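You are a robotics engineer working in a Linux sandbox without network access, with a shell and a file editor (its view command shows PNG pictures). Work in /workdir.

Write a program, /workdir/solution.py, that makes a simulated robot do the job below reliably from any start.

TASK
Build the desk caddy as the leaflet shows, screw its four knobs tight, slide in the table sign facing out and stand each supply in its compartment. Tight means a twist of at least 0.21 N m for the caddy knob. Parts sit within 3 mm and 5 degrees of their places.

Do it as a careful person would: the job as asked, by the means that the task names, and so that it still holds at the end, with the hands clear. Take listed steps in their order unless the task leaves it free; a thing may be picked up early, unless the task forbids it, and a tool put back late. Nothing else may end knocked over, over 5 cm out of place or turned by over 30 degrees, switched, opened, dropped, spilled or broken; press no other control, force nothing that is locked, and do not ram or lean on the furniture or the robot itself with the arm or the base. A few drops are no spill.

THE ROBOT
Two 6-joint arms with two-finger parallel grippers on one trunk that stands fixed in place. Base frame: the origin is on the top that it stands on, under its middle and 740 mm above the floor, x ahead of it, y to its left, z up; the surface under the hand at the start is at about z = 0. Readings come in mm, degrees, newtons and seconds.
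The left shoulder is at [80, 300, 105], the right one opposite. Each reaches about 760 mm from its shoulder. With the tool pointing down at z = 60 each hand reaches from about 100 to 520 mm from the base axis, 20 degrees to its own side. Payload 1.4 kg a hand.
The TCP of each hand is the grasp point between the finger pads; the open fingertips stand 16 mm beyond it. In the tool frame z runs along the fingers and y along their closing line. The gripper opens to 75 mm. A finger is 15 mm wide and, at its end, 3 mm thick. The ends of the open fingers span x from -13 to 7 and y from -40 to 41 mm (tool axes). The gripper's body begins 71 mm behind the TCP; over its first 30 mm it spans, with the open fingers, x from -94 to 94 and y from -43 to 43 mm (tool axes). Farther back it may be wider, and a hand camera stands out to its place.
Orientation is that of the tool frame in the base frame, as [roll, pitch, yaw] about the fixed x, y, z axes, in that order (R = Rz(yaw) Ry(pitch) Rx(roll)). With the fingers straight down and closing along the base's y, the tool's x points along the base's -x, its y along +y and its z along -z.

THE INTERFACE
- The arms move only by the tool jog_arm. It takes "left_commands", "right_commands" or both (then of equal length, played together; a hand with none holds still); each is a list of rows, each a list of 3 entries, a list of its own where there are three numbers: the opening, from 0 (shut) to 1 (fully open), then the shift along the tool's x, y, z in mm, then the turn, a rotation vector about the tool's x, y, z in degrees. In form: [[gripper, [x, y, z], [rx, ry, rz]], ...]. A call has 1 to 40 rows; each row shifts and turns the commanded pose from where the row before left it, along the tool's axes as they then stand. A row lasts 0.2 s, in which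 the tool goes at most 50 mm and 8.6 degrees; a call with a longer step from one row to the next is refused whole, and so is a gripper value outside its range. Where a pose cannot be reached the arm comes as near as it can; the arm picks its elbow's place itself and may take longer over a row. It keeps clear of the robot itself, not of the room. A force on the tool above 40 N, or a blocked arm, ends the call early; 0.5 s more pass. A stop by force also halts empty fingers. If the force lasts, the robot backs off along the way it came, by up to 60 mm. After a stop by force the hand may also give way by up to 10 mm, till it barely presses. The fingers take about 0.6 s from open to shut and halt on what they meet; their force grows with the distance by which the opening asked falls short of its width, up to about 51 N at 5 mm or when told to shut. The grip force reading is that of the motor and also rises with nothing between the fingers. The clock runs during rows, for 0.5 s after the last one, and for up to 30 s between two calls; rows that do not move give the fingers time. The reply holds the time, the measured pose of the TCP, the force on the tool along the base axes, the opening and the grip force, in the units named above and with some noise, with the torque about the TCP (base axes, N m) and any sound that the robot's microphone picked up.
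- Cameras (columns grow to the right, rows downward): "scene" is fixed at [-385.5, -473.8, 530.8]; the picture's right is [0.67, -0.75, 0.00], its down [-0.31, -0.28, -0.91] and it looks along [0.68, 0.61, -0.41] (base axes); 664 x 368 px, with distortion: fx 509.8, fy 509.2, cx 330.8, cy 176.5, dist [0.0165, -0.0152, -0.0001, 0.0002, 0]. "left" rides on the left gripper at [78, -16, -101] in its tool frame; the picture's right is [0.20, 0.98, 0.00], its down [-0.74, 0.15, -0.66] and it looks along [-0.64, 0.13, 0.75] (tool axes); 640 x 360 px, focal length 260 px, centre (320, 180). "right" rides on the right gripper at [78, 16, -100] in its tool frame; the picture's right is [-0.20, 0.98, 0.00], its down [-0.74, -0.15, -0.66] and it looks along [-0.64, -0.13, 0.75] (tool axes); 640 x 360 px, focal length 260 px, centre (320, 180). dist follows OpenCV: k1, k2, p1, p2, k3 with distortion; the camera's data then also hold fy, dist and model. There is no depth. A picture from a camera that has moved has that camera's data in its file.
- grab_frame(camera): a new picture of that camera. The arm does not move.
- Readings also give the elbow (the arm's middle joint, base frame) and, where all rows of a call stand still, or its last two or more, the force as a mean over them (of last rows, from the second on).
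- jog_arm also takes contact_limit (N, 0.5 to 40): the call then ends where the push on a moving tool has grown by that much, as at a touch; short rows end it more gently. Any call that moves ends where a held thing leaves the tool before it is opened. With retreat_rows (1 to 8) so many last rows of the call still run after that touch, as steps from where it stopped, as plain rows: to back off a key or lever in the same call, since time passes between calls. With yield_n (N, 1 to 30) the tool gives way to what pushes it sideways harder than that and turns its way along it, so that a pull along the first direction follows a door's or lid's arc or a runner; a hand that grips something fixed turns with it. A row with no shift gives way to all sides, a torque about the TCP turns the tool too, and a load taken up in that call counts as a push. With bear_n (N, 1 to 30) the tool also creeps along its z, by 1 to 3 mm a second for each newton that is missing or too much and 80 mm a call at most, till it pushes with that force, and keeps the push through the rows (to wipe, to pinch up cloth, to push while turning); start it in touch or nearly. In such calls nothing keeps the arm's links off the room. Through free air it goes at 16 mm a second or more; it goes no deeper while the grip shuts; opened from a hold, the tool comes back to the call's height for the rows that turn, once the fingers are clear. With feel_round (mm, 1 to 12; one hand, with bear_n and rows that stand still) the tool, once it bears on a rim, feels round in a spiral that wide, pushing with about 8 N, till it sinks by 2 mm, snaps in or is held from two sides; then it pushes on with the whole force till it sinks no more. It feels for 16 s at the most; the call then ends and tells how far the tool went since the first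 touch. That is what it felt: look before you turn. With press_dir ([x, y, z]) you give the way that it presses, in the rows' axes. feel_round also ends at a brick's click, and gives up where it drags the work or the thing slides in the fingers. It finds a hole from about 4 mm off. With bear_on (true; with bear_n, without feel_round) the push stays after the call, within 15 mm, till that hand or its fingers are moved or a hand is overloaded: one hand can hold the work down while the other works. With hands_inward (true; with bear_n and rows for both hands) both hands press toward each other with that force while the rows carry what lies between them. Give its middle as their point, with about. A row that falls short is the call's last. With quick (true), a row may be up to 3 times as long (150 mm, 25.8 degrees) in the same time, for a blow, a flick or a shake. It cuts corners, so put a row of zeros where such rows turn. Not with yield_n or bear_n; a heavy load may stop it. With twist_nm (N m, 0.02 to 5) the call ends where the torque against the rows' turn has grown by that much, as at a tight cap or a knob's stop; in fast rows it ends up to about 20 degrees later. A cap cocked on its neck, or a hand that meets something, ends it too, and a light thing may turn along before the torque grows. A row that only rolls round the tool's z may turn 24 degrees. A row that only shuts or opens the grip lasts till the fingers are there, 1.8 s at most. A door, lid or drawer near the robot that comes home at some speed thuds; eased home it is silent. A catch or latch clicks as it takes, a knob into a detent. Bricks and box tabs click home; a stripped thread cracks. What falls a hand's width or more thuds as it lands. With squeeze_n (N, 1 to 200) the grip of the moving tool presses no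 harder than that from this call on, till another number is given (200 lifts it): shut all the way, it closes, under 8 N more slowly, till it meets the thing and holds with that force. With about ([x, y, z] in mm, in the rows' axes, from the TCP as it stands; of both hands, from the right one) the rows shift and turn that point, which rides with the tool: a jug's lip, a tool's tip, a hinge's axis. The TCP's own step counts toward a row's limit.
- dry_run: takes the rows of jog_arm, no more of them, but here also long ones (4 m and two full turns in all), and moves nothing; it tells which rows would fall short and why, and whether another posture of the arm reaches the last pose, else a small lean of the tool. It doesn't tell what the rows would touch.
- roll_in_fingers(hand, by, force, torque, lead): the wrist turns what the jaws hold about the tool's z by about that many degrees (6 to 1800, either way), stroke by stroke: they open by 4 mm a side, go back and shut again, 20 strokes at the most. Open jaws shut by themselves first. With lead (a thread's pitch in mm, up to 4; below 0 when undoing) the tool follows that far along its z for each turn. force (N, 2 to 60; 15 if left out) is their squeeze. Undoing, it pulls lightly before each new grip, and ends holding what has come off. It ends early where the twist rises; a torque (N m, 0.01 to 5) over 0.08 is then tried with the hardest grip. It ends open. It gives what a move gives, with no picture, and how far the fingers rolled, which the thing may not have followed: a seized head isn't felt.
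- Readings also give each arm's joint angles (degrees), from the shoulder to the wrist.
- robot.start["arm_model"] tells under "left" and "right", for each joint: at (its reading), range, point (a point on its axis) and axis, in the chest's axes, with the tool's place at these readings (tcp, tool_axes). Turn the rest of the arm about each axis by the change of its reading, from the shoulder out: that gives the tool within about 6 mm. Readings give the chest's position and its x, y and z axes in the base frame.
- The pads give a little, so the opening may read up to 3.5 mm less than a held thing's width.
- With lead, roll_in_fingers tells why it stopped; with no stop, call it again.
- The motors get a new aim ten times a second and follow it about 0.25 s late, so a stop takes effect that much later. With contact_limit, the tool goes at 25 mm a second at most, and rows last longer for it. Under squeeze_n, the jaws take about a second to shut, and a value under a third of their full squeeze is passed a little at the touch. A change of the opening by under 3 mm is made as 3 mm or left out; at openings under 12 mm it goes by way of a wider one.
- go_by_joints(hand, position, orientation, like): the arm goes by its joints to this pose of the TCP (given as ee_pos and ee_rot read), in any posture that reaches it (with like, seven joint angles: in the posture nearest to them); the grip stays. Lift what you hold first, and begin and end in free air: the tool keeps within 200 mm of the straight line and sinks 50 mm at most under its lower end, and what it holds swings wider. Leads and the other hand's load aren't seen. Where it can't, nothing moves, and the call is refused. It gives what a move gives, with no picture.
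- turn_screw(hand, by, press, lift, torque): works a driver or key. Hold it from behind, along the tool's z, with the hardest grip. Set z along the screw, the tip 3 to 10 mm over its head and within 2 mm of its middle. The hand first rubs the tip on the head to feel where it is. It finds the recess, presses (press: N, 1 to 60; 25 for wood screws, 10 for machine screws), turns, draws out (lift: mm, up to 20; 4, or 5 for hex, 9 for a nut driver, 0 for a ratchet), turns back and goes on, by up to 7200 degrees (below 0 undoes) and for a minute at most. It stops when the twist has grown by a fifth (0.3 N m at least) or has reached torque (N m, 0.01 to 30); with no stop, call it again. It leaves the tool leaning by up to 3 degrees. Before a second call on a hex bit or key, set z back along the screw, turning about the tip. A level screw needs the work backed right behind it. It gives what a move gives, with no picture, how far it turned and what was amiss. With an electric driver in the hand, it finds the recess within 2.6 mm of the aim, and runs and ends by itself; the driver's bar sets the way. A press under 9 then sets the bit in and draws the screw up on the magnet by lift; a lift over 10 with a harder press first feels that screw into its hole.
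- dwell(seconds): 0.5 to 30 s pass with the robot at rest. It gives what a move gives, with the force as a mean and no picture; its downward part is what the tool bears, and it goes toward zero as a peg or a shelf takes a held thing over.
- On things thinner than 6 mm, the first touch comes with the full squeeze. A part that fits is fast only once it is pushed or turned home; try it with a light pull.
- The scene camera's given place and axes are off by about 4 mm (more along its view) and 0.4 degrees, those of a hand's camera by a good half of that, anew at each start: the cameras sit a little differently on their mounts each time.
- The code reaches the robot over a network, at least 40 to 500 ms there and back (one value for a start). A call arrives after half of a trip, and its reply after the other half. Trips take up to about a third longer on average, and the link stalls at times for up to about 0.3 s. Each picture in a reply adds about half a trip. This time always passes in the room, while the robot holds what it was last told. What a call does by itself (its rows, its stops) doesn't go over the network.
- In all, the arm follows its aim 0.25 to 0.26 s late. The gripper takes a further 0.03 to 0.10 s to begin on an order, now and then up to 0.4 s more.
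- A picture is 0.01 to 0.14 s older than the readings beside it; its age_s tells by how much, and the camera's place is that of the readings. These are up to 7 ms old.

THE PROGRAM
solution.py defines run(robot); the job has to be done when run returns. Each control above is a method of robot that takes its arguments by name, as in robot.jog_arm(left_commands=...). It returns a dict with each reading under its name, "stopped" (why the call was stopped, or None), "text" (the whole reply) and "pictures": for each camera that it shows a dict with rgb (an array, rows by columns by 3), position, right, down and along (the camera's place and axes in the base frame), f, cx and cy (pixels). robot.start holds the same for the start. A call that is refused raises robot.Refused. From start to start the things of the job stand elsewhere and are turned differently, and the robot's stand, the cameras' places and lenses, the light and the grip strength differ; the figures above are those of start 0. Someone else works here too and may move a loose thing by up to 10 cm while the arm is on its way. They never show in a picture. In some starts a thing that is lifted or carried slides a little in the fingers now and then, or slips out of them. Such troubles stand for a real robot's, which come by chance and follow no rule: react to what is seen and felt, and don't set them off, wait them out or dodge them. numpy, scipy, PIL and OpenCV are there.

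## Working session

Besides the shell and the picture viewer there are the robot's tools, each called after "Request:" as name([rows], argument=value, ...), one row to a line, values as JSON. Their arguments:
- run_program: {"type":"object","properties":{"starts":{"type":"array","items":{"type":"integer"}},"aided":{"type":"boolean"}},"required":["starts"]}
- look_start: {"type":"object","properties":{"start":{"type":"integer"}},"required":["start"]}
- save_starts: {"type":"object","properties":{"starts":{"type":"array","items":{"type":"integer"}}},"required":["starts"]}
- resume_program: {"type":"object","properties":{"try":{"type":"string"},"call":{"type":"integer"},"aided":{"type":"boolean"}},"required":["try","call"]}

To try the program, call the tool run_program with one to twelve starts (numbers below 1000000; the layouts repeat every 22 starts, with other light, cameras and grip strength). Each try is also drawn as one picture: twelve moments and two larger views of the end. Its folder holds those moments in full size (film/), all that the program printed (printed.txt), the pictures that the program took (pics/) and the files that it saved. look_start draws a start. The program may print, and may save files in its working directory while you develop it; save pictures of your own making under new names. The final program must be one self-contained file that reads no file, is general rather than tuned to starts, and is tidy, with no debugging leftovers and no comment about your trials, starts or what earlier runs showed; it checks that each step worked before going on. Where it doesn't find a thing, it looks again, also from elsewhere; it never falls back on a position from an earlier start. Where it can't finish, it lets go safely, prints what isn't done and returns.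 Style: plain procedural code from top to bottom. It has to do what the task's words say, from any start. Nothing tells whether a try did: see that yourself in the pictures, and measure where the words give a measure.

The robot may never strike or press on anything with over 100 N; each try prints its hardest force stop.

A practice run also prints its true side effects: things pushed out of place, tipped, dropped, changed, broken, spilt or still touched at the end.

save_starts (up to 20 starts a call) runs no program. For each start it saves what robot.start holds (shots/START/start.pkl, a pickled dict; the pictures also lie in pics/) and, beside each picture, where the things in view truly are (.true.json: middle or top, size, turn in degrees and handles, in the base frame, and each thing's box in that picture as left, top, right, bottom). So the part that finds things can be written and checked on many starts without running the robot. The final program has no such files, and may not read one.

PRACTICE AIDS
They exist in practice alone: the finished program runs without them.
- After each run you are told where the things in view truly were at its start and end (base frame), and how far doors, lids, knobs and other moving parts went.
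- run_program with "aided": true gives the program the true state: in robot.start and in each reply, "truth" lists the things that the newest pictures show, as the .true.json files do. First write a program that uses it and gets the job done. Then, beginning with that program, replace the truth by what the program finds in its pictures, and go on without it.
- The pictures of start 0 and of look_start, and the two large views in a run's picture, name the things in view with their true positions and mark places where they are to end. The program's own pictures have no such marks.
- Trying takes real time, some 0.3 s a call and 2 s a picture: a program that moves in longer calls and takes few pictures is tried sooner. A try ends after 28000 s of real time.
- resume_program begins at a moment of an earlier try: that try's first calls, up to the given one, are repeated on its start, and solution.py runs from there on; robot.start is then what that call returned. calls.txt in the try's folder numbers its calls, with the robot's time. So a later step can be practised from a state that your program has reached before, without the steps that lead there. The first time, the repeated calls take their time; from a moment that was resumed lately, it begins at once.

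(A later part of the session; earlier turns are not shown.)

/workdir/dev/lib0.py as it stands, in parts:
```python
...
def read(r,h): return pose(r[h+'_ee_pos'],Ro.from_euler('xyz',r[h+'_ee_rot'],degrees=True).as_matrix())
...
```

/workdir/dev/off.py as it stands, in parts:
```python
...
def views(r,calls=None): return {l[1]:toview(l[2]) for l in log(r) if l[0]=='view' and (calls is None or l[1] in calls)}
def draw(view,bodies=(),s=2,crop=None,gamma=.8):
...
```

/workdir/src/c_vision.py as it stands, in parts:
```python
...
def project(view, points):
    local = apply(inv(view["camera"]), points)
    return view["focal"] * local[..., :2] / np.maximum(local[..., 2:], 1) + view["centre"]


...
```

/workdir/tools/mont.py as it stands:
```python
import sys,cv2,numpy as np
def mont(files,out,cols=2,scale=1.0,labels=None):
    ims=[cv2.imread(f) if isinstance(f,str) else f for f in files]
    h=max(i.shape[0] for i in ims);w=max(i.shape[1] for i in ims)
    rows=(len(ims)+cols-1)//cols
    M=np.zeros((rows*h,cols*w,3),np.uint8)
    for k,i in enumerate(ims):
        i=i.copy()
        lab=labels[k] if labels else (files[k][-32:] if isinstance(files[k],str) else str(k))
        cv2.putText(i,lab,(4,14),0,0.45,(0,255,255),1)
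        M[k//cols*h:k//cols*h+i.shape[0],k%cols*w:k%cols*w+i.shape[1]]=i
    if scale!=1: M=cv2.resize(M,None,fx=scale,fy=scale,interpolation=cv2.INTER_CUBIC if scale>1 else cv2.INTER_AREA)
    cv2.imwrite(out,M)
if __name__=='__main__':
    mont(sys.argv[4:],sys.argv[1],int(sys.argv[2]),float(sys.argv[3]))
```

View /workdir/runs/030_start0/film.png

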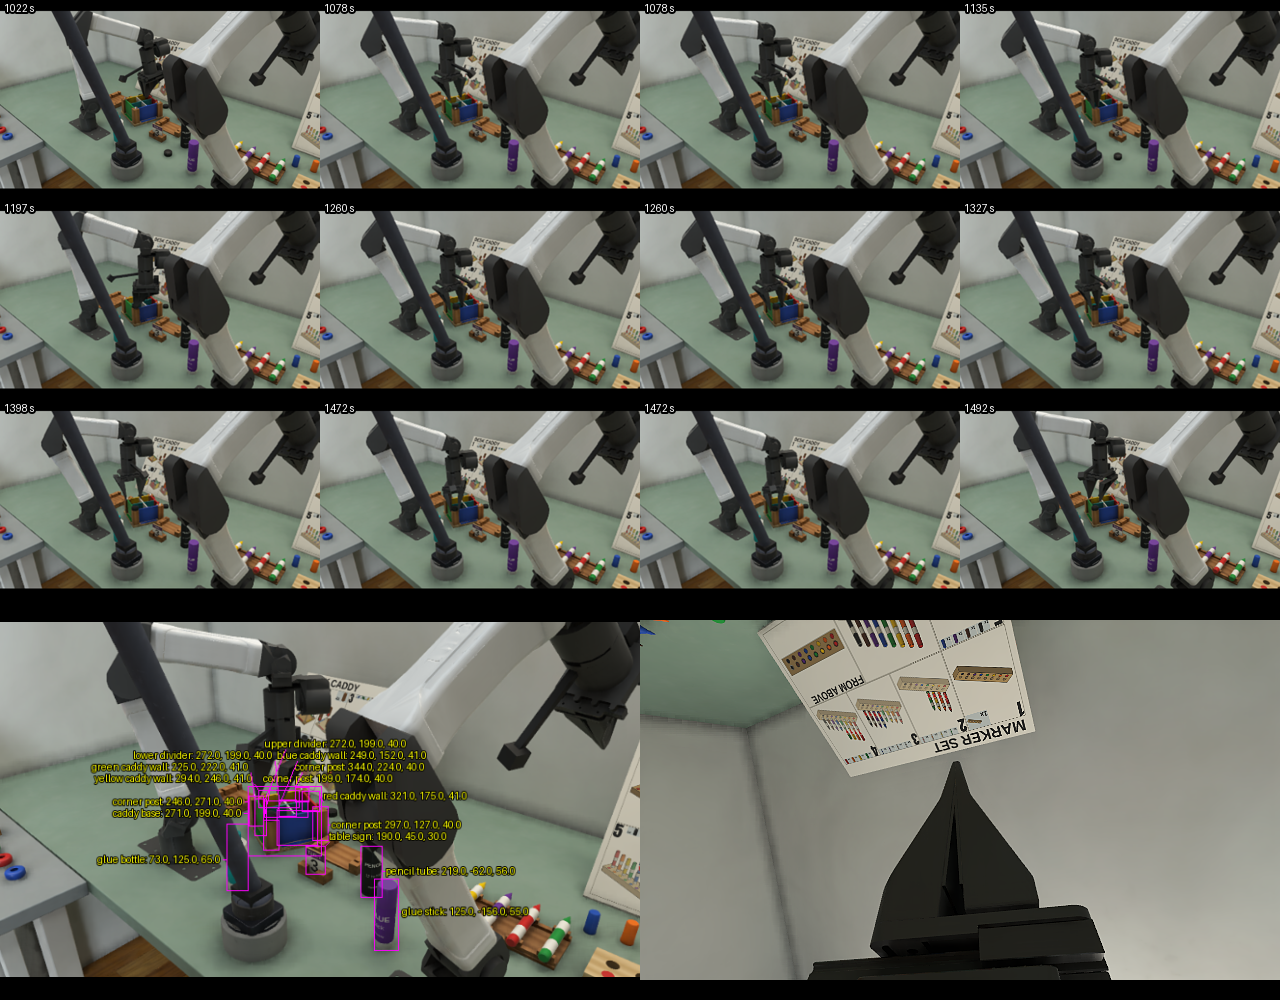

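```bash
cd /workdir && cat dev/w1.py; python3 dev/w1.py 030_start0 610 652 | cut -c1-220; ls runs/030_start0/pics | sed -n 1,60p | tr '\n' ' '; grep -n "^\[6[1-5]" runs/030_start0/notes.txt | cut -c1-160
```

```text
exec(open('/workdir/dev/off.py').read())
r=sys.argv[1];L=[l for l in log(r) if l[0]=='call'];prev=None
def tr(R,n): return [(t['centre'],t.get('yaw')) for t in R.get('truth') or [] if n in t['name'] and (n!='knob' or t['centre'][2]>50)]
for a,b in zip(sys.argv[2::2],sys.argv[3::2]):
  for l in L:
    if int(a)<=l[1]<=int(b):
        k,R=l[3],l[4];h='right' if 'right_commands' in k else 'left';rows=k.get(h+'_commands',[])
        if l[2]=='jog_arm': print(l[1],'t',R['t'],len(rows),'rows',{x:y for x,y in k.items() if 'comm' not in x},'yaw',R[h+'_ee_rot'][2],'z',R[h+'_ee_pos'][2],'F',R[h+'_wrist_force'][2],'Mz',R[h+'_moment'][2],'w',R[h+'_gripper_width'],(R['stopped'] or '')[:18])
        else: print(l[1],'   look',tr(R,'knob'),tr(R,'base'))
  print()
610 t 1056.0 4 rows {} yaw 134.2 z 98.4 F 6.5 Mz 0.0 w 26.8 
611 t 1058.5 9 rows {} yaw 134.2 z 98.4 F 5.1 Mz 0.06 w 26.8 
612 t 1059.7 3 rows {} yaw 134.2 z 98.1 F 14.9 Mz -0.01 w 26.8 
613 t 1063.6 16 rows {} yaw 34.9 z 95.5 F 12.8 Mz 0.08 w 26.8 
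614 t 1065.0 4 rows {} yaw 34.5 z 95.8 F 0.7 Mz 0.05 w 26.8 
615 t 1066.1 2 rows {} yaw 34.5 z 95.8 F 1.4 Mz 0.07 w 26.8 
616 t 1067.5 3 rows {} yaw 34.4 z 95.3 F 1.6 Mz 0.02 w 39.8 
617 t 1069.2 5 rows {} yaw 34.4 z 136.0 F -2.9 Mz 0.08 w 39.8 
618    look [] [([273.0, 212.0, 40.0], 72.0)]
619 t 1078.1 36 rows {} yaw -98.4 z 133.2 F 2.5 Mz -0.01 w 47.8 
620    look [] [([273.0, 212.0, 40.0], 72.0)]
621 t 1080.6 7 rows {} yaw -98.2 z 117.5 F 1.4 Mz -0.05 w 47.8 
622    look [] [([273.0, 212.0, 40.0], 72.0)]
623 t 1083.0 7 rows {} yaw -98.2 z 116.6 F 1.0 Mz -0.04 w 47.8 
624    look [] [([273.0, 212.0, 40.0], 72.0)]
625 t 1084.9 4 rows {} yaw -98.1 z 93.6 F 1.5 Mz -0.02 w 47.8 
626 t 1086.9 6 rows {'squeeze_n': 200} yaw -98.0 z 93.2 F 2.8 Mz -0.09 w 27.0 
627 t 1088.2 3 rows {} yaw -97.9 z 92.4 F 11.5 Mz 0.11 w 26.8 
628 t 1089.2 2 rows {} yaw -98.0 z 91.4 F 17.1 Mz 0.09 w 26.8 
629 t 1093.5 18 rows {'quick': True, 'twist_nm': 0.2} yaw 25.1 z 87.9 F 16.1 Mz 0.04 w 26.8 
630 t 1095.0 4 rows {} yaw 24.7 z 90.2 F -0.2 Mz -0.06 w 26.8 
631 t 1096.0 1 rows {} yaw 24.6 z 89.7 F -0.3 Mz -0.01 w 55.8 
632 t 1099.3 13 rows {'quick': True} yaw -98.6 z 99.1 F 0.1 Mz 0.01 w 55.8 
633    look [] [([273.0, 211.0, 40.0], 72.0)]
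634 t 1101.2 4 rows {} yaw -97.9 z 93.1 F 1.4 Mz 0.07 w 55.8 
635 t 1103.3 6 rows {'squeeze_n': 200} yaw -97.7 z 91.5 F 1.4 Mz -0.01 w 27.8 
636 t 1104.5 3 rows {} yaw -97.7 z 89.6 F 15.0 Mz 0.05 w 26.4 
637 t 1108.8 18 rows {'quick': True, 'twist_nm': 0.2} yaw 25.0 z 86.8 F 13.1 Mz 0.11 w 26.4 
638 t 1110.1 3 rows {} yaw 25.0 z 87.8 F -0.9 Mz -0.03 w 26.4 
639 t 1111.1 1 rows {} yaw 24.8 z 87.0 F -0.3 Mz -0.02 w 55.2 
640 t 1114.4 13 rows {'quick': True} yaw -98.4 z 99.7 F -0.2 Mz -0.01 w 55.2 
641    look [] [([273.0, 211.0, 40.0], 72.0)]
642 t 1116.3 4 rows {} yaw -97.4 z 92.8 F 1.4 Mz 0.03 w 55.2 
643 t 1118.3 6 rows {'squeeze_n': 200} yaw -97.4 z 91.8 F 1.9 Mz 0.04 w 27.0 
644 t 1119.6 3 rows {} yaw -97.6 z 90.5 F 18.0 Mz 0.05 w 27.0 
645 t 1123.8 18 rows {'quick': True, 'twist_nm': 0.2} yaw 25.2 z 86.7 F 10.3 Mz 0.1 w 26.8 
646 t 1125.1 3 rows {} yaw 25.0 z 86.7 F -0.2 Mz 0.05 w 26.8 
647 t 1126.1 1 rows {} yaw 25.2 z 86.6 F -1.0 Mz 0.02 w 55.6 
648 t 1129.4 13 rows {'quick': True} yaw -98.2 z 99.3 F 1.6 Mz -0.03 w 55.6 
649    look [] [([274.0, 211.0, 40.0], 72.0)]
650 t 1131.3 4 rows {} yaw -97.3 z 92.0 F 1.7 Mz 0.06 w 55.6 
651 t 1133.6 6 rows {'squeeze_n': 200} yaw -97.3 z 92.1 F 2.6 Mz 0.03 w 4.4 
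652 t 1135.1 3 rows {} yaw -97.3 z 92.0 F 2.2 Mz 0.02 w 16.4 

642_left.json 642_left.png 644_left.json 644_left.png 646_left.json 646_left.png 648_left.json 648_left.png 651_left.json 651_left.png 654_left.json 654_left.png 656_left.json 656_left.png 659_left.json 659_left.png 661_left.json 661_left.png 663_left.json 663_left.png 672_left.json 672_left.png 675_left.json 675_left.png 677_left.json 677_left.png 679_left.json 679_left.png 688_left.json 688_left.png 696_left.json 696_left.png 704_left.json 704_left.png 711_left.json 711_left.png 713_left.json 713_left.png 715_left.json 715_left.png 718_right.json 718_right.png 720_right.json 720_right.png 722_right.json 722_right.png 725_left.json 725_left.png 727_left.json 727_left.png 729_left.json 729_left.png 731_left.json 731_left.png 734_left.json 734_left.png 736_left.json 736_left.png 739_left.json 739_left.png 27:[610 1056s] lower 3.0 [ 0.17  0.68  5.97 -0.26 -0.07  0.07] [0.0, -1.3, 6.5]
28:[611 1058s] jiggle [0.13 0.81 5.91 0.14 0.63 0.06]
29:[613 1064s] turn 100 False 0.08 [-0.7, 0.0, 12.8] 26.8 -99.48
30:[614 1065s] lower 6.0 [ -0.88  -2.87   5.91  -0.48  -2.1  -99.64] [-1.7, 2.4, 0.7]
31:[618 1069s] locate caddy 0.68 0.63 [ 0.92  0.37  0.37  0.21 -0.43  0.14]
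32:[618 1069s] seated knob 0.65 0.88 [ 1.13 -0.77 -2.33 -0.42  0.51 -0.  ]
33:[620 1078s] locate caddy 0.8 0.79 [-1.8  -0.08  0.3  -0.6  -0.08 -0.05]
34:[620 1078s] reach miss [  3.92   1.51 -17.59  -0.42  -0.34   0.66]
35:[622 1081s] locate caddy 0.81 0.79 [-1.05 -0.26 -0.03 -0.04  0.05 -0.22]
36:[622 1081s] reach miss [ 5.39  2.17 -1.98  0.48  0.39  0.24]
37:[624 1083s] locate caddy 0.81 0.81 [ 0.07  0.19 -0.03 -0.02  0.02 -0.  ]
38:[624 1083s] reach miss [ 0.04  1.05 -1.04 -0.18  0.03  0.25]
39:[625 1085s] settle [-0.5   0.9  -0.05 -0.08  0.03  0.14]
40:[626 1087s] width 27.0 27.6
41:[629 1094s] turn 238.0 False 0.04 [-2.8, -0.3, 16.1] 26.8 122.66
42:[633 1099s] locate caddy 0.82 0.85 [ 0.67 -0.03 -0.08  0.07 -0.08  0.26]
43:[633 1099s] settle [ 4.38  0.   -5.73  0.91  0.31  0.88]
44:[634 1101s] settle [ 1.33  0.63  0.36 -0.21 -0.15  0.2 ]
45:[635 1103s] width 27.8 27.6
46:[637 1109s] turn 238.0 False 0.11 [-2.0, -0.8, 13.1] 26.4 122.5
47:[641 1114s] locate caddy 0.83 0.83 [ 0.55 -0.12  0.05 -0.04  0.01  0.2 ]
48:[641 1114s] settle [ 4.   -0.78 -6.32  0.87  0.1   0.87]
49:[642 1116s] settle [ 1.42 -0.84  0.69 -0.33  0.05 -0.1 ]
50:[643 1118s] width 27.0 27.6
51:[645 1124s] turn 238.0 False 0.1 [-3.9, -1.1, 10.3] 26.8 122.44
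52:[649 1129s] locate caddy 0.82 0.8 [-0.26 -0.28 -0.02  0.08  0.    0.04]
53:[649 1129s] settle [ 4.08 -1.35 -5.87  0.85  0.22  0.72]
54:[650 1131s] settle [ 0.34 -0.02  1.54 -0.47 -0.33 -0.16]
55:[651 1134s] width 4.4 27.6
56:[651 1134s] Trouble: the knob is not on its stud
```

```bash
cd /workdir && cat src/d_motion.py; cat src/bb_kinds.py
```

```text
# ---------------------------------------------------------------- where the hands really are

def read_pose(reading, hand):
    return pose(reading[hand + "_ee_pos"], Rotation.from_euler("xyz", reading[hand + "_ee_rot"], degrees=True).as_matrix())


def motor_joints(job, hand):
    return joints_for(hand, read_pose(job["reading"], hand))


def true_pose(job, hand, q=None):
    """The fingers' real pose at these motor readings, or at the present ones."""
    error = job["error"][hand]
    return pose(error[6:]) @ tool_at(hand, (motor_joints(job, hand) if q is None else q) + error[:6])


def joints_to_reach(job, hand, T):
    """The motor readings at which the fingers really have the pose T."""
    error = job["error"][hand]
    return joints_for(hand, pose(-error[6:]) @ T) - error[:6]


def other(hand):
    return "left" if hand == "right" else "right"


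# ---------------------------------------------------------------- keeping clear

FINGER_BALLS = np.array([(3, 1.5, 13, 3), (-5, 1.5, 7, 3), (4, 2.5, 2, 4), (-15, 2, 0, 4), (2, 3, -12, 6), (-24, 2, -12, 6),
                         (0, 6, -28, 9), (-37, 4, -28, 8), (0, 10, -47, 13), (-52, 6, -50, 12), (2, 13, -60, 14)])
BODY_BALLS = np.array([(x, y, -90, 24) for x in (-70, -38, -4) for y in (-20, 20)] + [(-44, 0, -125, 45), (40, 0, -112, 16)])
MAST_BALLS = np.array([(0, 0, 5, 52), (0, 0, 55, 38)] + [(-0.34 * (z - 60), 0, z, 28) for z in range(90, 620, 30)])
COLUMN_BALLS = np.array([(60, y, z, 42) for y in (-300, 300) for z in (15, 45, 75, 105)])
PARKED = np.array([-15, -30, 85, 75, 90, 0.0])
LEAFLET_SLOPE, LEAFLET_HEIGHT, WRIST_OFF_AXIS = 0.4, 290, 65
NEAREST_LEAFLET, NEAREST_WALL = 400, 570
OVER_EVERYTHING, OVER_CLUTTER = 145, 65


def arm_balls(job, hand, q, width):
    """Centres and radii of balls that cover the hand, and of balls that cover the arm's links."""
    error = job["error"][hand]
    joints, T = arm_chain(hand, q + error[:6])
    fingers = [FINGER_BALLS * [1, s, 1, 1] + [0, s * width / 2, 0, 0] for s in (1, -1)]
    local = np.vstack(fingers + [BODY_BALLS, [[*apply(job["mount"][hand], np.array([0, 0, -10])), 28]]])
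    links = joints[:1] + [a + (b - a) * k / count for a, b, count in zip(joints, joints[1:], (5, 5, 1)) for k in range(1, count + 1)]
    return (apply(T, local[:, :3]) + error[6:], local[:, 3]), (np.stack(links, -2) + error[6:], np.full(len(links), 44.0))


def gap_to_thing(thing, centres, radii):
    model, local = thing["model"], apply(inv(thing["pose"]), centres)[..., None, :]
    beyond = np.maximum(model["low"] - local, local - model["high"])
    round_ones = model["cylinders"]
    beside = np.linalg.norm(local[..., :2] - round_ones[:, :2], axis=-1) - round_ones[:, 2]
    over = np.maximum(round_ones[:, 3] - local[..., Z], local[..., Z] - round_ones[:, 4])
    gaps = [np.linalg.norm(np.maximum(d, 0), axis=-1) + np.minimum(d.max(-1), 0) for d in (beyond, np.stack([beside, over], -1))]
    return (np.concatenate(gaps, -1).min(-1) - radii).min(-1)


def gap_to_balls(centres, radii, other_centres, other_radii):
    distance = np.linalg.norm(centres[..., :, None, :] - other_centres[..., None, :, :], axis=-1)
    return (distance - radii[:, None] - other_radii).min((-1, -2))


def gap_to_room(job, centres, radii):
    """Clearance from the leaflets that lean at the far side of the table and from the walls."""
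    x, y, z = np.moveaxis(centres, -1, 0)
    front, (right, left) = np.interp(y, *job["far edge"]), job["side edges"]
    leaflet = np.maximum((front + LEAFLET_SLOPE * z - x) / np.hypot(1, LEAFLET_SLOPE), z - LEAFLET_HEIGHT)
    return (np.minimum.reduce([leaflet, job["back wall"] - x, left - y, y - right]) - radii).min(-1)


def gap_to_fixtures(job, centres, radii):
    """Clearance from the room and from the camera's mast."""
    return np.minimum(gap_to_room(job, centres, radii), gap_to_balls(centres, radii, MAST_BALLS[:, :3], MAST_BALLS[:, 3]))


def gap_to_things(job, centres, radii, ignore=None):
    """For each row of balls, the least gap to what stands on the table."""
    gap = np.full(len(centres), 999.0)
    for thing in standing_things(job) + job["racks"]:
        near = np.linalg.norm(centres - thing["pose"][:3, 3], axis=-1) - radii < 190
        rows, columns = near.any(1), near.any(0)
        if rows.any() and thing is not ignore:
            gap[rows] = np.minimum(gap[rows], gap_to_thing(thing, centres[rows][:, columns], radii[columns]))
    return gap


def clearance(job, hand, q, width, load=None, ignore=None):
    """For each row of q, the least gap from the arm and its load to anything else, and their least height."""
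    (centres, radii), (links, link_radii) = arm_balls(job, hand, q, width)
    if load:
        carried = apply(true_pose(job, hand, q) @ load["grip"], load["model"]["points"][::3])
        centres, radii = np.concatenate([centres, carried], -2), np.r_[radii, np.zeros(carried.shape[-2])]
    lowest = (centres[..., Z] - radii).min(-1)
    gaps = [gap_to_balls(centres, radii, COLUMN_BALLS[:, :3], COLUMN_BALLS[:, 3]),
            gap_to_balls(centres, radii, links[..., :5, :], link_radii[:5]),
            ((links[..., -1, :] - arm_root(hand)) * spin(Z, -SIDE[hand] * q[..., 0])[..., X]).sum(-1) - WRIST_OFF_AXIS]
    centres, radii = np.concatenate([centres, links], -2), np.r_[radii, link_radii]
    gaps += [gap_to_fixtures(job, centres, radii), gap_to_things(job, centres, radii, ignore)]
    for their_centres, their_radii in arm_balls(job, other(hand), PARKED, 75):
        gaps.append(gap_to_balls(centres, radii, their_centres[::2], their_radii[::2] + 20 * (their_centres[::2, Z] > 200)))
    return np.nan_to_num([np.min(gaps, 0), lowest], nan=-999)


def standing_things(job):
    """What stands on the table by itself; parts that are built in belong to the caddy's shape."""
    return [t for t in job["things"] if t["state"] == "loose"]


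# ---------------------------------------------------------------- moving

FRICTION_LAG = np.array([0.35, 0.55, 0.4, 0.55, 0.6, 0.35])


def drive(job, hand, path, rest=1, **options):
    """Leads the motors' aim through these joint angles, one row each, and lets the arm come to rest.

    Returns whether a twist that was asked for ended the move; any other stop is a mishap.
    """
    aims = np.vstack([job["aim"][hand], *path])
    poses, opening = tool_at(hand, aims), float(np.clip(job["opening"][hand] / 75, 0, 1))
    rows = [[opening, step[:3].tolist(), step[3:].tolist()] for step in map(offset, poses[:-1], poses[1:])]
    rows += [[opening, [0, 0, 0], [0, 0, 0]]] * rest
    for step in np.diff(aims, axis=0):
        job["play"][hand] = np.clip(job["play"][hand] + step, -FRICTION_LAG, FRICTION_LAG)
    for first in range(0, len(rows), 40):
        job["reading"] = job["robot"].jog_arm(**{hand + "_commands": rows[first:first + 40]}, **options)
        stop = job["reading"]["stopped"] or "out of reach" in job["reading"]["text"] and "a pose is out of reach"
        if stop:
            job["aim"][hand] = motor_joints(job, hand)
            if "twist_nm" in options and ("twist" in stop or "torque" in stop):
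                return True
            raise RuntimeError(stop.split(";")[0])
    job["aim"][hand] = aims[-1]
    return False


def joint_path(hand, start, end, mm=42, degrees=7.5):
    """Joint angles from start to end, in even steps no longer than given."""
    fine = tool_at(hand, np.linspace(start, end, 13))
    steps = offset(fine[:-1], fine[1:]) * 12
    count = max(np.linalg.norm(steps[:, :3], axis=1).max() / mm, np.linalg.norm(steps[:, 3:], axis=1).max() / degrees)
    return np.linspace(start, end, int(count) + 2)[1:]


def straight_path(job, hand, start, end, mm=30, degrees=6):
    """Motor angles that lead the fingers straight from one real pose to another."""
    step = offset(start, end)
    count = int(max(np.linalg.norm(step[:3]) / mm, np.linalg.norm(step[3:]) / degrees)) + 1
    return joints_to_reach(job, hand, between(start, end, count))


def move_straight(job, hand, goal, mm=30, degrees=6, **options):
    path = straight_path(job, hand, true_pose(job, hand, job["aim"][hand]), goal, mm, degrees)
    if joint_room(path).min() < 0.2:
        raise RuntimeError("a pose is out of reach")
    drive(job, hand, path, **options)


def lifted(hand, q, height, inward):
    """A posture with the wrist higher and nearer to the arm's root; the hand tilts outward as far as it has to."""
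    T = tool_at(hand, q)
    wrist = apply(T, WRIST_IN_TOOL)
    out = (wrist - arm_root(hand)) * [1, 1, 0]
    reach = np.linalg.norm(out)
    goal = wrist + [0, 0, height] - out / reach * min(inward, reach - 170)
    for tilt in range(0, 70, 5):
        R = Rotation.from_rotvec(np.cross(out / reach, [0, 0, 1]) * tilt, degrees=True).as_matrix() @ T[:3, :3]
        higher = joints_for(hand, pose(goal - R @ WRIST_IN_TOOL, R))
        if joint_room(higher) > min(1.0, joint_room(q)):
            return higher
    return q


def free_way(job, hand, start, end):
    """A path between two postures that keeps clear of everything and, away from its ends, well over the table; or None."""
    width, load = max(job["opening"][hand], job["reading"][hand + "_gripper_width"]), job["held"][hand]
    end_gaps, end_heights = clearance(job, hand, np.array([start, end]), width, load)
    for height, inward in ((0, 0), (40, 0), (80, 0), (130, 0), (80, 100), (180, 60), (130, 200), (220, 300)):
        stops = [start, lifted(hand, start, height, inward), lifted(hand, end, height, inward), end] if height else [start, end]
        fine = np.vstack([joint_path(hand, a, b, 15, 5) for a, b in zip(stops, stops[1:])])
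        from_ends = np.linalg.norm(tool_at(hand, fine)[:, None, :3, 3] - tool_at(hand, np.array([start, end]))[:, :3, 3], axis=2)
        gaps, heights = clearance(job, hand, fine, width, load)
        if ((gaps >= np.minimum(22, (end_gaps - 2 + 0.1 * from_ends).min(1))).all()
                and (heights >= np.minimum(job["floor"], (end_heights - 4 + 0.4 * from_ends).min(1))).all()):
            return np.vstack([joint_path(hand, a, b) for a, b in zip(stops, stops[1:])])
    return None


def travel_if_free(job, hand, q):
    """Takes the arm through free air to this posture, with the other one parked; tells whether there was a way."""
    path = free_way(job, hand, job["aim"][hand], q)
    if path is None:
        return False
    if job["at work"] == other(hand):
        park(job, other(hand))
    job["at work"] = hand
    drive(job, hand, path)
    now = motor_joints(job, hand)
    job["aim"][hand] = np.clip(job["aim"][hand], now - 2.5, now + 2.5)
    return True


def travel(job, hand, q):
    if not travel_if_free(job, hand, q):
        raise RuntimeError("there is no free way")


def set_opening(job, hand, width, **options):
    job["opening"][hand] = width
    drive(job, hand, [], **options)


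def park(job, hand):
    travel(job, hand, PARKED)
    job["at work"] = None


def usual_lag(lags):
    return np.mean([lag for lag, _ in lags[-4:]], 0)


def approach(job, hand, goal, lags, back):
    """Backs off and comes to the goal with every joint well under way in the direction that it will keep.

    The joints' friction then leaves much the same lag behind the aim each time; lags collects it.
    """
    q = joints_to_reach(job, hand, goal)
    run_up = joints_to_reach(job, hand, pose(back) @ goal) - q
    sense = lags[0][1] if lags else np.where(run_up < 0, -1, 1)
    q = q + (usual_lag(lags) if lags else -FRICTION_LAG * sense)
    away = q + sense * np.maximum(np.abs(run_up), 1.3)
    if not min(joint_room(q), joint_room(away)) > 0.2:
        raise RuntimeError("a pose is out of reach")
    drive(job, hand, np.vstack([joint_path(hand, job["aim"][hand], away, 25, 5), [away], joint_path(hand, away, q, 3, 1)]))
    lags.append((job["aim"][hand] - motor_joints(job, hand), sense))


def settle(job, hand, goal, allowed):
    """Corrects the aim a little, across the joints' friction, till the fingers are this near to the goal."""
    for _ in range(5):
        miss = np.abs(offset(goal, true_pose(job, hand)))
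        note("settle", offset(goal, true_pose(job, hand)))
        if (miss < allowed).all() or miss[:3].max() > 12:
            break
        move = joints_to_reach(job, hand, goal) - motor_joints(job, hand)
        slack = (FRICTION_LAG * np.sign(move) - job["play"][hand]) * (np.abs(move) > 0.12)
        drive(job, hand, joint_path(hand, job["aim"][hand], job["aim"][hand] + move + slack, 4, 3))
    if (np.abs(offset(goal, true_pose(job, hand))) > 2 * np.array(allowed)).any():
        raise RuntimeError("the hand does not come to its place")


def carry_on(job, hand, shift, mm=8, **options):
    """Moves the aim straight on by this shift in the room's axes."""
    start = true_pose(job, hand, job["aim"][hand])
    move_straight(job, hand, pose(shift) @ start, mm, **options)


# ---------------------------------------------------------------- the parts and supplies

def grasp_at(point, yaw=0, tilt=0, back=0):
    """The tool's pose in a thing's frame, with the middle of the pads at this point or back from it."""
    return pose(point, spin(Z, yaw) @ spin(Y, -tilt) @ DOWN) @ pose([2, 0, -back])


def grasps_round(height, step):
    return [grasp_at([0, 0, height], yaw, tilt, 7 * (tilt > 40)) for yaw in range(0, 360, step) for tilt in (-15, 0, 15, 30, 45, 60, 70)]


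def grasps_across(height, xs=(0,), y=0, centred=False):
    """Grasps by the faces of a plate; a centred one has the fingers' broad part in the middle, not their pads."""
    return [upright(x, y, 0, yaw) @ grasp_at([(0.32 * tilt - 9.9) * centred, 0, height], 0, tilt)
            for x in xs for yaw in (0, 180) for tilt in ((10, 20, 30) if centred else (-15, 0, 10, 20, 30))]


def kind(name, model, marks, grasps, thickness, seats, entry, count=1, look_alike=1,
         rack=False, handles=(), squeeze=200, steepest=35, swing=(), release=0):
    """What is known about one kind of thing.

    marks are points inside it, and look_alike counts the turns at which it looks much the same.
    seats are its places in the caddy; it begins to go in at entry above them and is let go at release.
    There the hand may tilt by steepest and must be able to turn by swing.
    handles are grasps by which it can move the caddy once it is built in.
    """
    return dict(name=name, model=model, marks=np.array(marks, float), colours=set(model["colours"]) - {OTHER},
                grasps=np.array(grasps), thickness=thickness, seats=np.array(seats), entry=entry, count=count,
                signs=np.zeros(look_alike), rack=rack, rests=[pose([0, 0, RACK_FLOOR * rack])], handles=np.array(handles),
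                squeeze=squeeze, steepest=steepest, swing=swing, release=release,
                standoff=model["bounds"][1][Z] - grasps[0][Z, 3] + 42)


def rack_of(plate):
    """The part of a rack in which this plate stands."""
    reach = plate["model"]["bounds"][1][X] + 8
    return dict(model=make_model([(-reach, reach, -14, 14, -RACK_FLOOR, 13, BROWN)], step=20), pose=plate["pose"])


def plate_marks(middle=44):
    return [(0, 0, middle)] + [(x, 0, z) for x in (-40, -15, 15, 40) for z in (36, 52)]


def wall_kind(name, colour, turn, grasps):
    return kind(name + " wall", WALL[colour], plate_marks(), grasps, 8.8, [upright(0, 0, 0, turn) @ upright(0, -STUD, FLOOR)],
                62.6, look_alike=2, rack=True, handles=grasps_across(56, (-24, 24), centred=True) if colour != RED else ())


def supply_kind(name, model, height, x, y):
    return kind(name, model, [(0, 0, z) for z in (55, 25, 40, 80, 95)], grasps_round(height, 15),
                2 * model["cylinders"][:, 2].max(), [upright(x, y, FLOOR, turn) for turn in range(0, 360, 15)], 62, squeeze=15)


RACK_FLOOR = 5.0
RACK_MARKS = [(x, y, 4) for x in (-22, 0, 22) for y in (-8, 8)]
POSTS = [kind("post", POST, [(0, 0, z) for z in (45, 30, 56)] + [(x, y, 50) for x in (-8, 8) for y in (-8, 8)],
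              grasps_round(56, 90), 24, [upright(x, y, POCKET_FLOOR, 90 * k) for k, (x, y) in enumerate(CORNERS)], 73.5,
              count=4, look_alike=4, handles=grasps_round(56, 90))]
WALLS = [wall_kind("red", RED, 0, grasps_across(53.5, y=2.2, centred=True))] + [
    wall_kind(name, colour, turn, grasps_across(46, y=2.2)) for name, colour, turn in
    (("yellow", YELLOW, 90), ("green", GREEN, 180), ("blue", BLUE, 270))]
LOWERS = [kind("lower divider", LOWER, plate_marks(24), grasps_across(44), 4,
               [upright(0, 0, FLOOR, turn) for turn in (0, 180)], 62, rack=True)]
UPPERS = [kind("upper divider", UPPER, plate_marks(), grasps_across(50, (-25, 25), centred=True), 4,
               [upright(0, 0, FLOOR, turn) for turn in (90, 270)], 62, rack=True)]
KNOBS = [kind("knob", KNOB, [(0, 0, 8)] + [(x, y, 7) for x in (-6, 6) for y in (-6, 6)],
              [grasp_at([0, 0, 8], yaw, tilt, 12) @ pose([-2, 0, 0]) for yaw in range(0, 360, 15) for tilt in (0, 20, 40)], 27.6,
              [upright(x, y, RIM + 0.6, turn) for x, y in CORNERS for turn in range(0, 360, 15)], 7.4,
              count=4, steepest=5, swing=(-50, -100))]
SIGNS = [kind("table sign", SIGN, [(x, 0, z) for x in (0, -17, 17) for z in (42, 28)],
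              [grasp_at([0, 0, 34], yaw, tilt, 17) @ pose([-4, 0, 0]) for yaw in (0, 180) for tilt in (-15, 0, 15, 30)], 3,
              [upright(0, -58.45, 38)], 34.3, look_alike=2, rack=True, release=4)]
SUPPLIES = [supply_kind("glue bottle", BOTTLE, 82, 25, 25),
            supply_kind("crayon tube", CRAYONS, 88, -25, -25),
            supply_kind("glue stick", STICK, 95, 25, -25),
            supply_kind("pencil tube", PENCILS, 98, -25, 25)]
STEPS = [POSTS, WALLS, LOWERS, UPPERS, KNOBS, SIGNS] + [[supply] for supply in SUPPLIES]
KINDS = SUPPLIES + WALLS + UPPERS + LOWERS + SIGNS + POSTS + KNOBS
```

```bash
cd /workdir && cat dev/w5.py; sed -n 1,200p dev/off.py; head -30 runs/030_start0/calls.txt; ls runs/030_start0 runs/030_start0/film
```

```text
exec(open('/workdir/dev/bench.py').read())
r=sys.argv[1];name=sys.argv[2];V=views(r,[int(c) for c in sys.argv[3].split(',')]);ims=[];s=int(sys.argv[4]) if len(sys.argv)>4 else 4
for c,v in V.items():
    job=job_of(v);t=min([t for t in v['things'] if t['name']==name and 'pose' in t],key=lambda t:np.linalg.norm((t['pose']-v['tool'])[:3,3]))
    if t['state']=='held': locate_in_hand(job,v,t)
    else: locate(job,v,t,12)
    p=project(v,apply(t['pose'],t['model']['points']));a,b=180//s,240//s;m=np.clip(np.array([639,359])-(p.min(0)+p.max(0))/2,[a,b],[640-a,360-b])
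    im=np.vstack([cv2.resize(draw(v,B,s=s,crop=(m[0],m[1],a,b),gamma=.7),(360,480)) for B in ([],[t,fing(v)])]);cv2.putText(im,str(c),(5,20),0,.7,(0,255,255),2);ims.append(im)
cv2.imwrite('/workdir/v/v2.png',np.hstack(ims))
import glob,sys,pickle
sys.path.insert(0,'/workdir/tools')
from mont import mont
for f in sorted(glob.glob('/workdir/src/*.py')): exec(compile(open(f).read(),f,'exec'))
np.set_printoptions(precision=2,suppress=True,linewidth=190)
def note(*a): print(*[round(float(x),2) if isinstance(x,(float,np.floating)) else x for x in a])
def checkpoint(*a): pass
def rundir(r): return sorted(glob.glob(f'/workdir/runs/{r}*'))[0]
def log(r): return pickle.load(open(rundir(r)+'/log.pkl','rb'))
def ck(r,c): return pickle.load(open(rundir(r)+f'/ck_{c}.pkl','rb'))
def toview(d):
    rgb=cv2.imdecode(d['png'],1);v=dict(rgb=rgb,like=colour_maps(rgb,d.get('tint',USUAL_TINT)),focal=d['f'],centre=d['c'],camera=d['camera'],hand=d['hand'],joints=d['joints'],tool=d['tool'],fingers=finger_model(d['width']),things=d['things'],width=d['width'])
    v['free']=d['free'] if 'free' in d else open_view(dict(mount={d['hand']:inv(d['tool'])@d['camera']},held={d['hand']:None}),d['hand'],d['width']);return v
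def views(r,calls=None): return {l[1]:toview(l[2]) for l in log(r) if l[0]=='view' and (calls is None or l[1] in calls)}
def draw(view,bodies=(),s=2,crop=None,gamma=.8):
    im=cv2.resize(np.clip(255*(view['rgb']/255)**gamma,0,255).astype(np.uint8)[...,::-1],None,fx=s,fy=s,interpolation=cv2.INTER_CUBIC)
    for n,b in enumerate(bodies):
        E=visible_edges(view,[b]+[c for c in bodies if c is not b]) if len(b['model']['points']) else None
        for p,N in zip((project(view,apply(b['pose'],E['points']))+.5)*s-.5,E['normals']):
            t=np.array([N[1],-N[0]])*s*.4;cv2.line(im,tuple(np.round((p-t)*8).astype(int)),tuple(np.round((p+t)*8).astype(int)),(255,0,255),1,cv2.LINE_AA,3)
    im=im[::-1,::-1].copy()
    if crop: x,y,a,b=crop;im=im[max(0,int((y-b)*s)):int((y+b)*s),max(0,int((x-a)*s)):int((x+a)*s)].copy()
    return im
def classes(view):
    pal=np.array([[120,160,120],[120,190,230],[30,70,140],[0,0,255],[0,255,255],[0,255,0],[255,0,0],[200,200,0],[255,255,255],[0,140,255],[255,0,160],[60,60,60],[0,0,0]],float)
    M=view['like'].astype(float);return (pal[M.argmax(0)]*M.max(0)[...,None]).astype(np.uint8)[::-1,::-1].copy()
class Fake:
    def __init__(s,n): s.start=pickle.load(open(f'/workdir/shots/{n}/start.pkl','rb'))
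def pfit(builder,p0,cases,rounds=4,prior=2.0,leeway=(3,3,3,2,2,2)):
    """cases: [view,pose,other bodies]; fits the builder's parameters and every pose"""
    from scipy.spatial import cKDTree
    p=np.array(p0,float);n=len(p)
    for it in range(rounds):
        M=builder(*p);P=[builder(*(p+.1*e)) for e in np.eye(n)];H=np.eye(n)/prior**2;g=(np.array(p0)-p)/prior**2;res=[]
        for c in cases:
            v=c[0];b=dict(model=M,pose=c[1]);B=[b]+c[2];fit(v,B,leeway,stages=ROUGH_TO_FINE[(0 if it==0 else 3):]);c[1]=b['pose']
            E=visible_edges(v,B);px=project(v,apply(b['pose'],E['points']));sh,cl=match_by_contrast(v,px,E,2.5 if it<rounds-2 else 1.5)
            w=cl/(1+(sh/.7)**2);J=[]
            def allpts(m):
                eye=apply(inv(b['pose']),v['camera'][:3,3]);pts=[m['points']];ds=[m['directions']]
                for x,y,r,z0,z1,_ in m['cylinders']:
                    dx,dy=eye[:2]-(x,y)
                    if np.hypot(dx,dy)>1.2*r and z1-z0>=2:
                        hs=spaced(z0,z1,m['step'])[:,None]*[0,0,1]
                        for a in np.arctan2(dy,dx)+np.arccos(r/np.hypot(dx,dy))*np.array([1,-1]): pts.append([x+r*np.cos(a),y+r*np.sin(a),0]+hs);ds.append(np.tile([0,0,1.],(len(hs),1)))
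                return np.vstack(pts),np.vstack(ds)
            A,D=allpts(M);d0=D[cKDTree(A).query(E['points'])[1]]
            for m in P:
                A2,D2=allpts(m);k=cKDTree(np.c_[A2,10*D2]).query(np.c_[E['points'],10*d0])[1];dl=A2[k]-E['points'];dl-=(dl*(d0+D2[k])/2).sum(1)[:,None]*(d0+D2[k])/2;dl[np.linalg.norm(dl,axis=1)>.3]=0
                J.append(((project(v,apply(b['pose'],E['points']+dl))-px)*E['normals']).sum(1)/.1)
            for e in np.eye(6): J.append(((project(v,apply(nudge(b['pose'],.01*e),E['points']))-px)*E['normals']).sum(1)/.01)
            J=np.array(J).T;A_=J.T@(J*w[:,None])*4;A_[n:,n:]+=np.diag(1/np.square(leeway));b_=J.T@(w*sh)*4
            K=A_[:n,n:]@np.linalg.inv(A_[n:,n:]);H+=A_[:n,:n]-K@A_[n:,:n];g+=b_[:n]-K@b_[n:];res.append(np.sqrt((w*sh**2).sum()/w.sum()))
        p=p+np.linalg.solve(H,g);print(p,'sd',np.sqrt(np.diag(np.linalg.inv(H))),'rms',np.mean(res).round(2))
    return p
def th(v,n): return next(t for t in v['things'] if t['name']==n)
def fing(v): return dict(model=v['fingers'],pose=v['tool'])
import json
def old_survey(r):
    job=pickle.load(open(sorted(glob.glob(rundir(r)+'/ck_*.pkl'))[0],'rb'));V=[]
    for c,v in views(r).items():
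        if v['width']<5 and v['joints'][3]<100 and v['hand'] in (job['hands'] if len(job['hands'])==2 else ['left']): v['call']=c;place_camera(job,v);V.append(v)
    job['tint']={}
    for h in {v['hand'] for v in V}: measure_tint(job,[v for v in V if v['hand']==h])
    return job,V
def true_things(n):
    out={}
    for f in glob.glob(f'/workdir/shots/{n}/**/*.true.json',recursive=True):
        d=json.load(open(f))
        for t in (d if isinstance(d,list) else d['things']): out[t['name'],tuple(np.round(t['centre']))]=t
    return list(out.values())
def ortho(V,step=2.5):
    P=table_places(step);F=P.reshape(-1,3);acc=np.zeros(P.shape);W=np.zeros(P.shape[:2])
    for v in V:
        w=(sight_of(v['camera'],v['free'],F).reshape(P.shape[:2]))**3;acc+=w[...,None]*sample(v['rgb'],project(v,P));W+=w
    return (acc/(W[...,None]+1e-9))[::-1,::-1,::-1].astype(np.uint8).copy()
def run_truth(r):
    out={}
    for l in log(r):
        if l[0]=='call':
            for t in l[4].get('truth') or []: out[t['name'],tuple(np.round(t['centre']))]=t
    return list(out.values())
def report(job,tr):
    pairs=[]
    for t in job['things']:
        key=t['name'].split()[0].replace('caddy','base');c=[u for u in tr if key in u['name'] and (key!='glue' or t['name'] in u['name'])]
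        if t['state']=='lost': print('  LOST',t['name'],[u['centre'] for u in c]);continue
        if not c: print('  ?',t['name'],t['pose'][:2,3]);continue
        pairs.append((t,min(c,key=lambda u:np.linalg.norm(t['pose'][:2,3]-u['centre'][:2]))))
    A=np.array([t['pose'][:3,3] for t,u in pairs]);B=np.array([u['centre'] for t,u in pairs])
    x=least_squares(lambda x:(apply(upright(x[0],x[1],0,x[2]),A)-B)[:,:2].ravel(),[0,0,0.],loss='cauchy',f_scale=4).x;D=np.linalg.norm((apply(upright(x[0],x[1],0,x[2]),A)-B)[:,:2],axis=1);print('  frame',x,'median',np.median(D).round(1))
    for (t,u),d in zip(pairs,D):
        a=wrap(yaw_of(t['pose'])+x[2]-u['yaw'],360 if len(t['signs'])>1 else 180) if has_heading(t) else 0
        if d>10 or abs(a)>8: print('  OFF',t['name'],t['pose'][:2,3],u['centre'],round(d),round(a),t['signs'])
def relinked(job):
    for t in job['things'][1:]: t.update({a:b for a,b in [k for k in KINDS if k['name']==t['name']][0].items() if a!='signs'})
    return job
def last_ck(r,call):
    return relinked(ck(r,max(c for c in (int(f.split('_')[-1][:-4]) for f in glob.glob(rundir(r)+'/ck_*.pkl')) if c<=call)))
def gaps_by_term(job,hand,q,width):
    q=q[None];(c,r),(L,lr)=arm_balls(job,hand,q,width);out=[]
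    for nm,C,R in (('hand',c,r),('link',L,lr)):
        for t in standing_things(job)+job['racks']:
            g=[gap_to_thing(t,C[:,i:i+1],R[i:i+1])[0] for i in range(len(R))];out.append((min(g),nm,int(np.argmin(g)),t.get('name','rack')))
        out+=[(gap_to_room(job,C,R)[0],nm,'room'),(gap_to_balls(C,R,MAST_BALLS[:,:3],MAST_BALLS[:,3])[0],nm,'mast')]
        for k,(a,b) in enumerate(arm_balls(job,other(hand),PARKED,75)): out.append((gap_to_balls(C,R,a,b)[0],nm,'parked',k))
    out+=[(gap_to_balls(c,r,COLUMN_BALLS[:,:3],COLUMN_BALLS[:,3])[0],'column'),(gap_to_balls(c,r,L[:,:5],lr[:5])[0],'self')]
    return [(round(float(o[0]),1),)+o[1:] for o in sorted(out,key=lambda o:o[0])[:5]]
1 0.1 s grab_frame
2 0.4 s grab_frame
3 3.0 s jog_arm
4 3.1 s grab_frame
5 4.5 s jog_arm
6 7.0 s jog_arm
7 7.1 s grab_frame
8 8.5 s jog_arm
9 11.2 s jog_arm
10 11.3 s grab_frame
11 14.0 s jog_arm
12 14.2 s grab_frame
13 19.4 s jog_arm
14 19.5 s grab_frame
15 22.2 s jog_arm
16 22.4 s grab_frame
17 27.6 s jog_arm
18 27.7 s grab_frame
19 30.0 s jog_arm
20 30.2 s grab_frame
21 36.0 s jog_arm
22 36.1 s grab_frame
23 38.7 s jog_arm
24 38.8 s grab_frame
25 44.3 s jog_arm
26 49.6 s jog_arm
27 49.7 s grab_frame
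28 54.5 s jog_arm
29 54.6 s grab_frame
30 57.8 s jog_arm
runs/030_start0:
calls.txt
ck_602.pkl
ck_680.pkl
ck_790.pkl
film
film.png
log.pkl
notes.txt
pics
printed.txt
solution.py

runs/030_start0/film:
00_1022s.png
01_1078s.png
02_1078s.png
03_1135s.png
04_1197s.png
05_1260s.png
06_1260s.png
07_1327s.png
08_1398s.png
09_1472s.png
10_1472s.png
11_1492s.png
```

```bash
cd /workdir && cat > dev/w6.py <<'E'
exec(open('/workdir/dev/off.py').read())
r=sys.argv[1];V=views(r,[int(c) for c in sys.argv[2].split(',')]);s=int(sys.argv[3]) if len(sys.argv)>3 else 3;ims=[]
for c,v in V.items():
    p=project(v,v['tool'][:3,3][None])[0];a,b=200//s,200//s;m=np.clip(np.array([639,359])-p,[a,b],[640-a,360-b])
    im=cv2.resize(draw(v,[],s=s,crop=(m[0],m[1],a,b),gamma=.65),(400,400));cv2.putText(im,str(c),(5,20),0,.7,(0,255,255),2);ims.append(im)
while len(ims)%4: ims.append(ims[0]*0)
cv2.imwrite('/workdir/v/v2.png',np.vstack([np.hstack(ims[i:i+4]) for i in range(0,len(ims),4)]))
E
python3 dev/w6.py 030_start0 609,618,624,633,641,649,700,708 3; grep -n "^\[70[0-9]" runs/030_start0/notes.txt | cut -c1-100
```

```text
118:[700 1224s] locate caddy 0.83 0.83 [-0.54  0.2  -0.01  0.    0.05 -0.23]
119:[700 1224s] reach miss [ 0.98 -0.77 -0.81 -0.11 -0.24 -0.21]
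120:[701 1226s] settle [ 0.57 -0.27  0.09 -0.11 -0.23 -0.41]
121:[702 1228s] width 26.8 27.6
122:[704 1234s] turn 238.0 False 0.08 [-2.1, -1.0, 13.7] 26.6 121.98
123:[708 1239s] locate caddy 0.84 0.87 [-0.39  0.08 -0.12  0.12  0.01 -0.17]
124:[708 1239s] settle [ 4.51 -0.6  -3.64  0.61  0.04  0.81]
125:[709 1241s] settle [ 2.3  -2.36 -2.65  0.73  0.44 -0.28]
```

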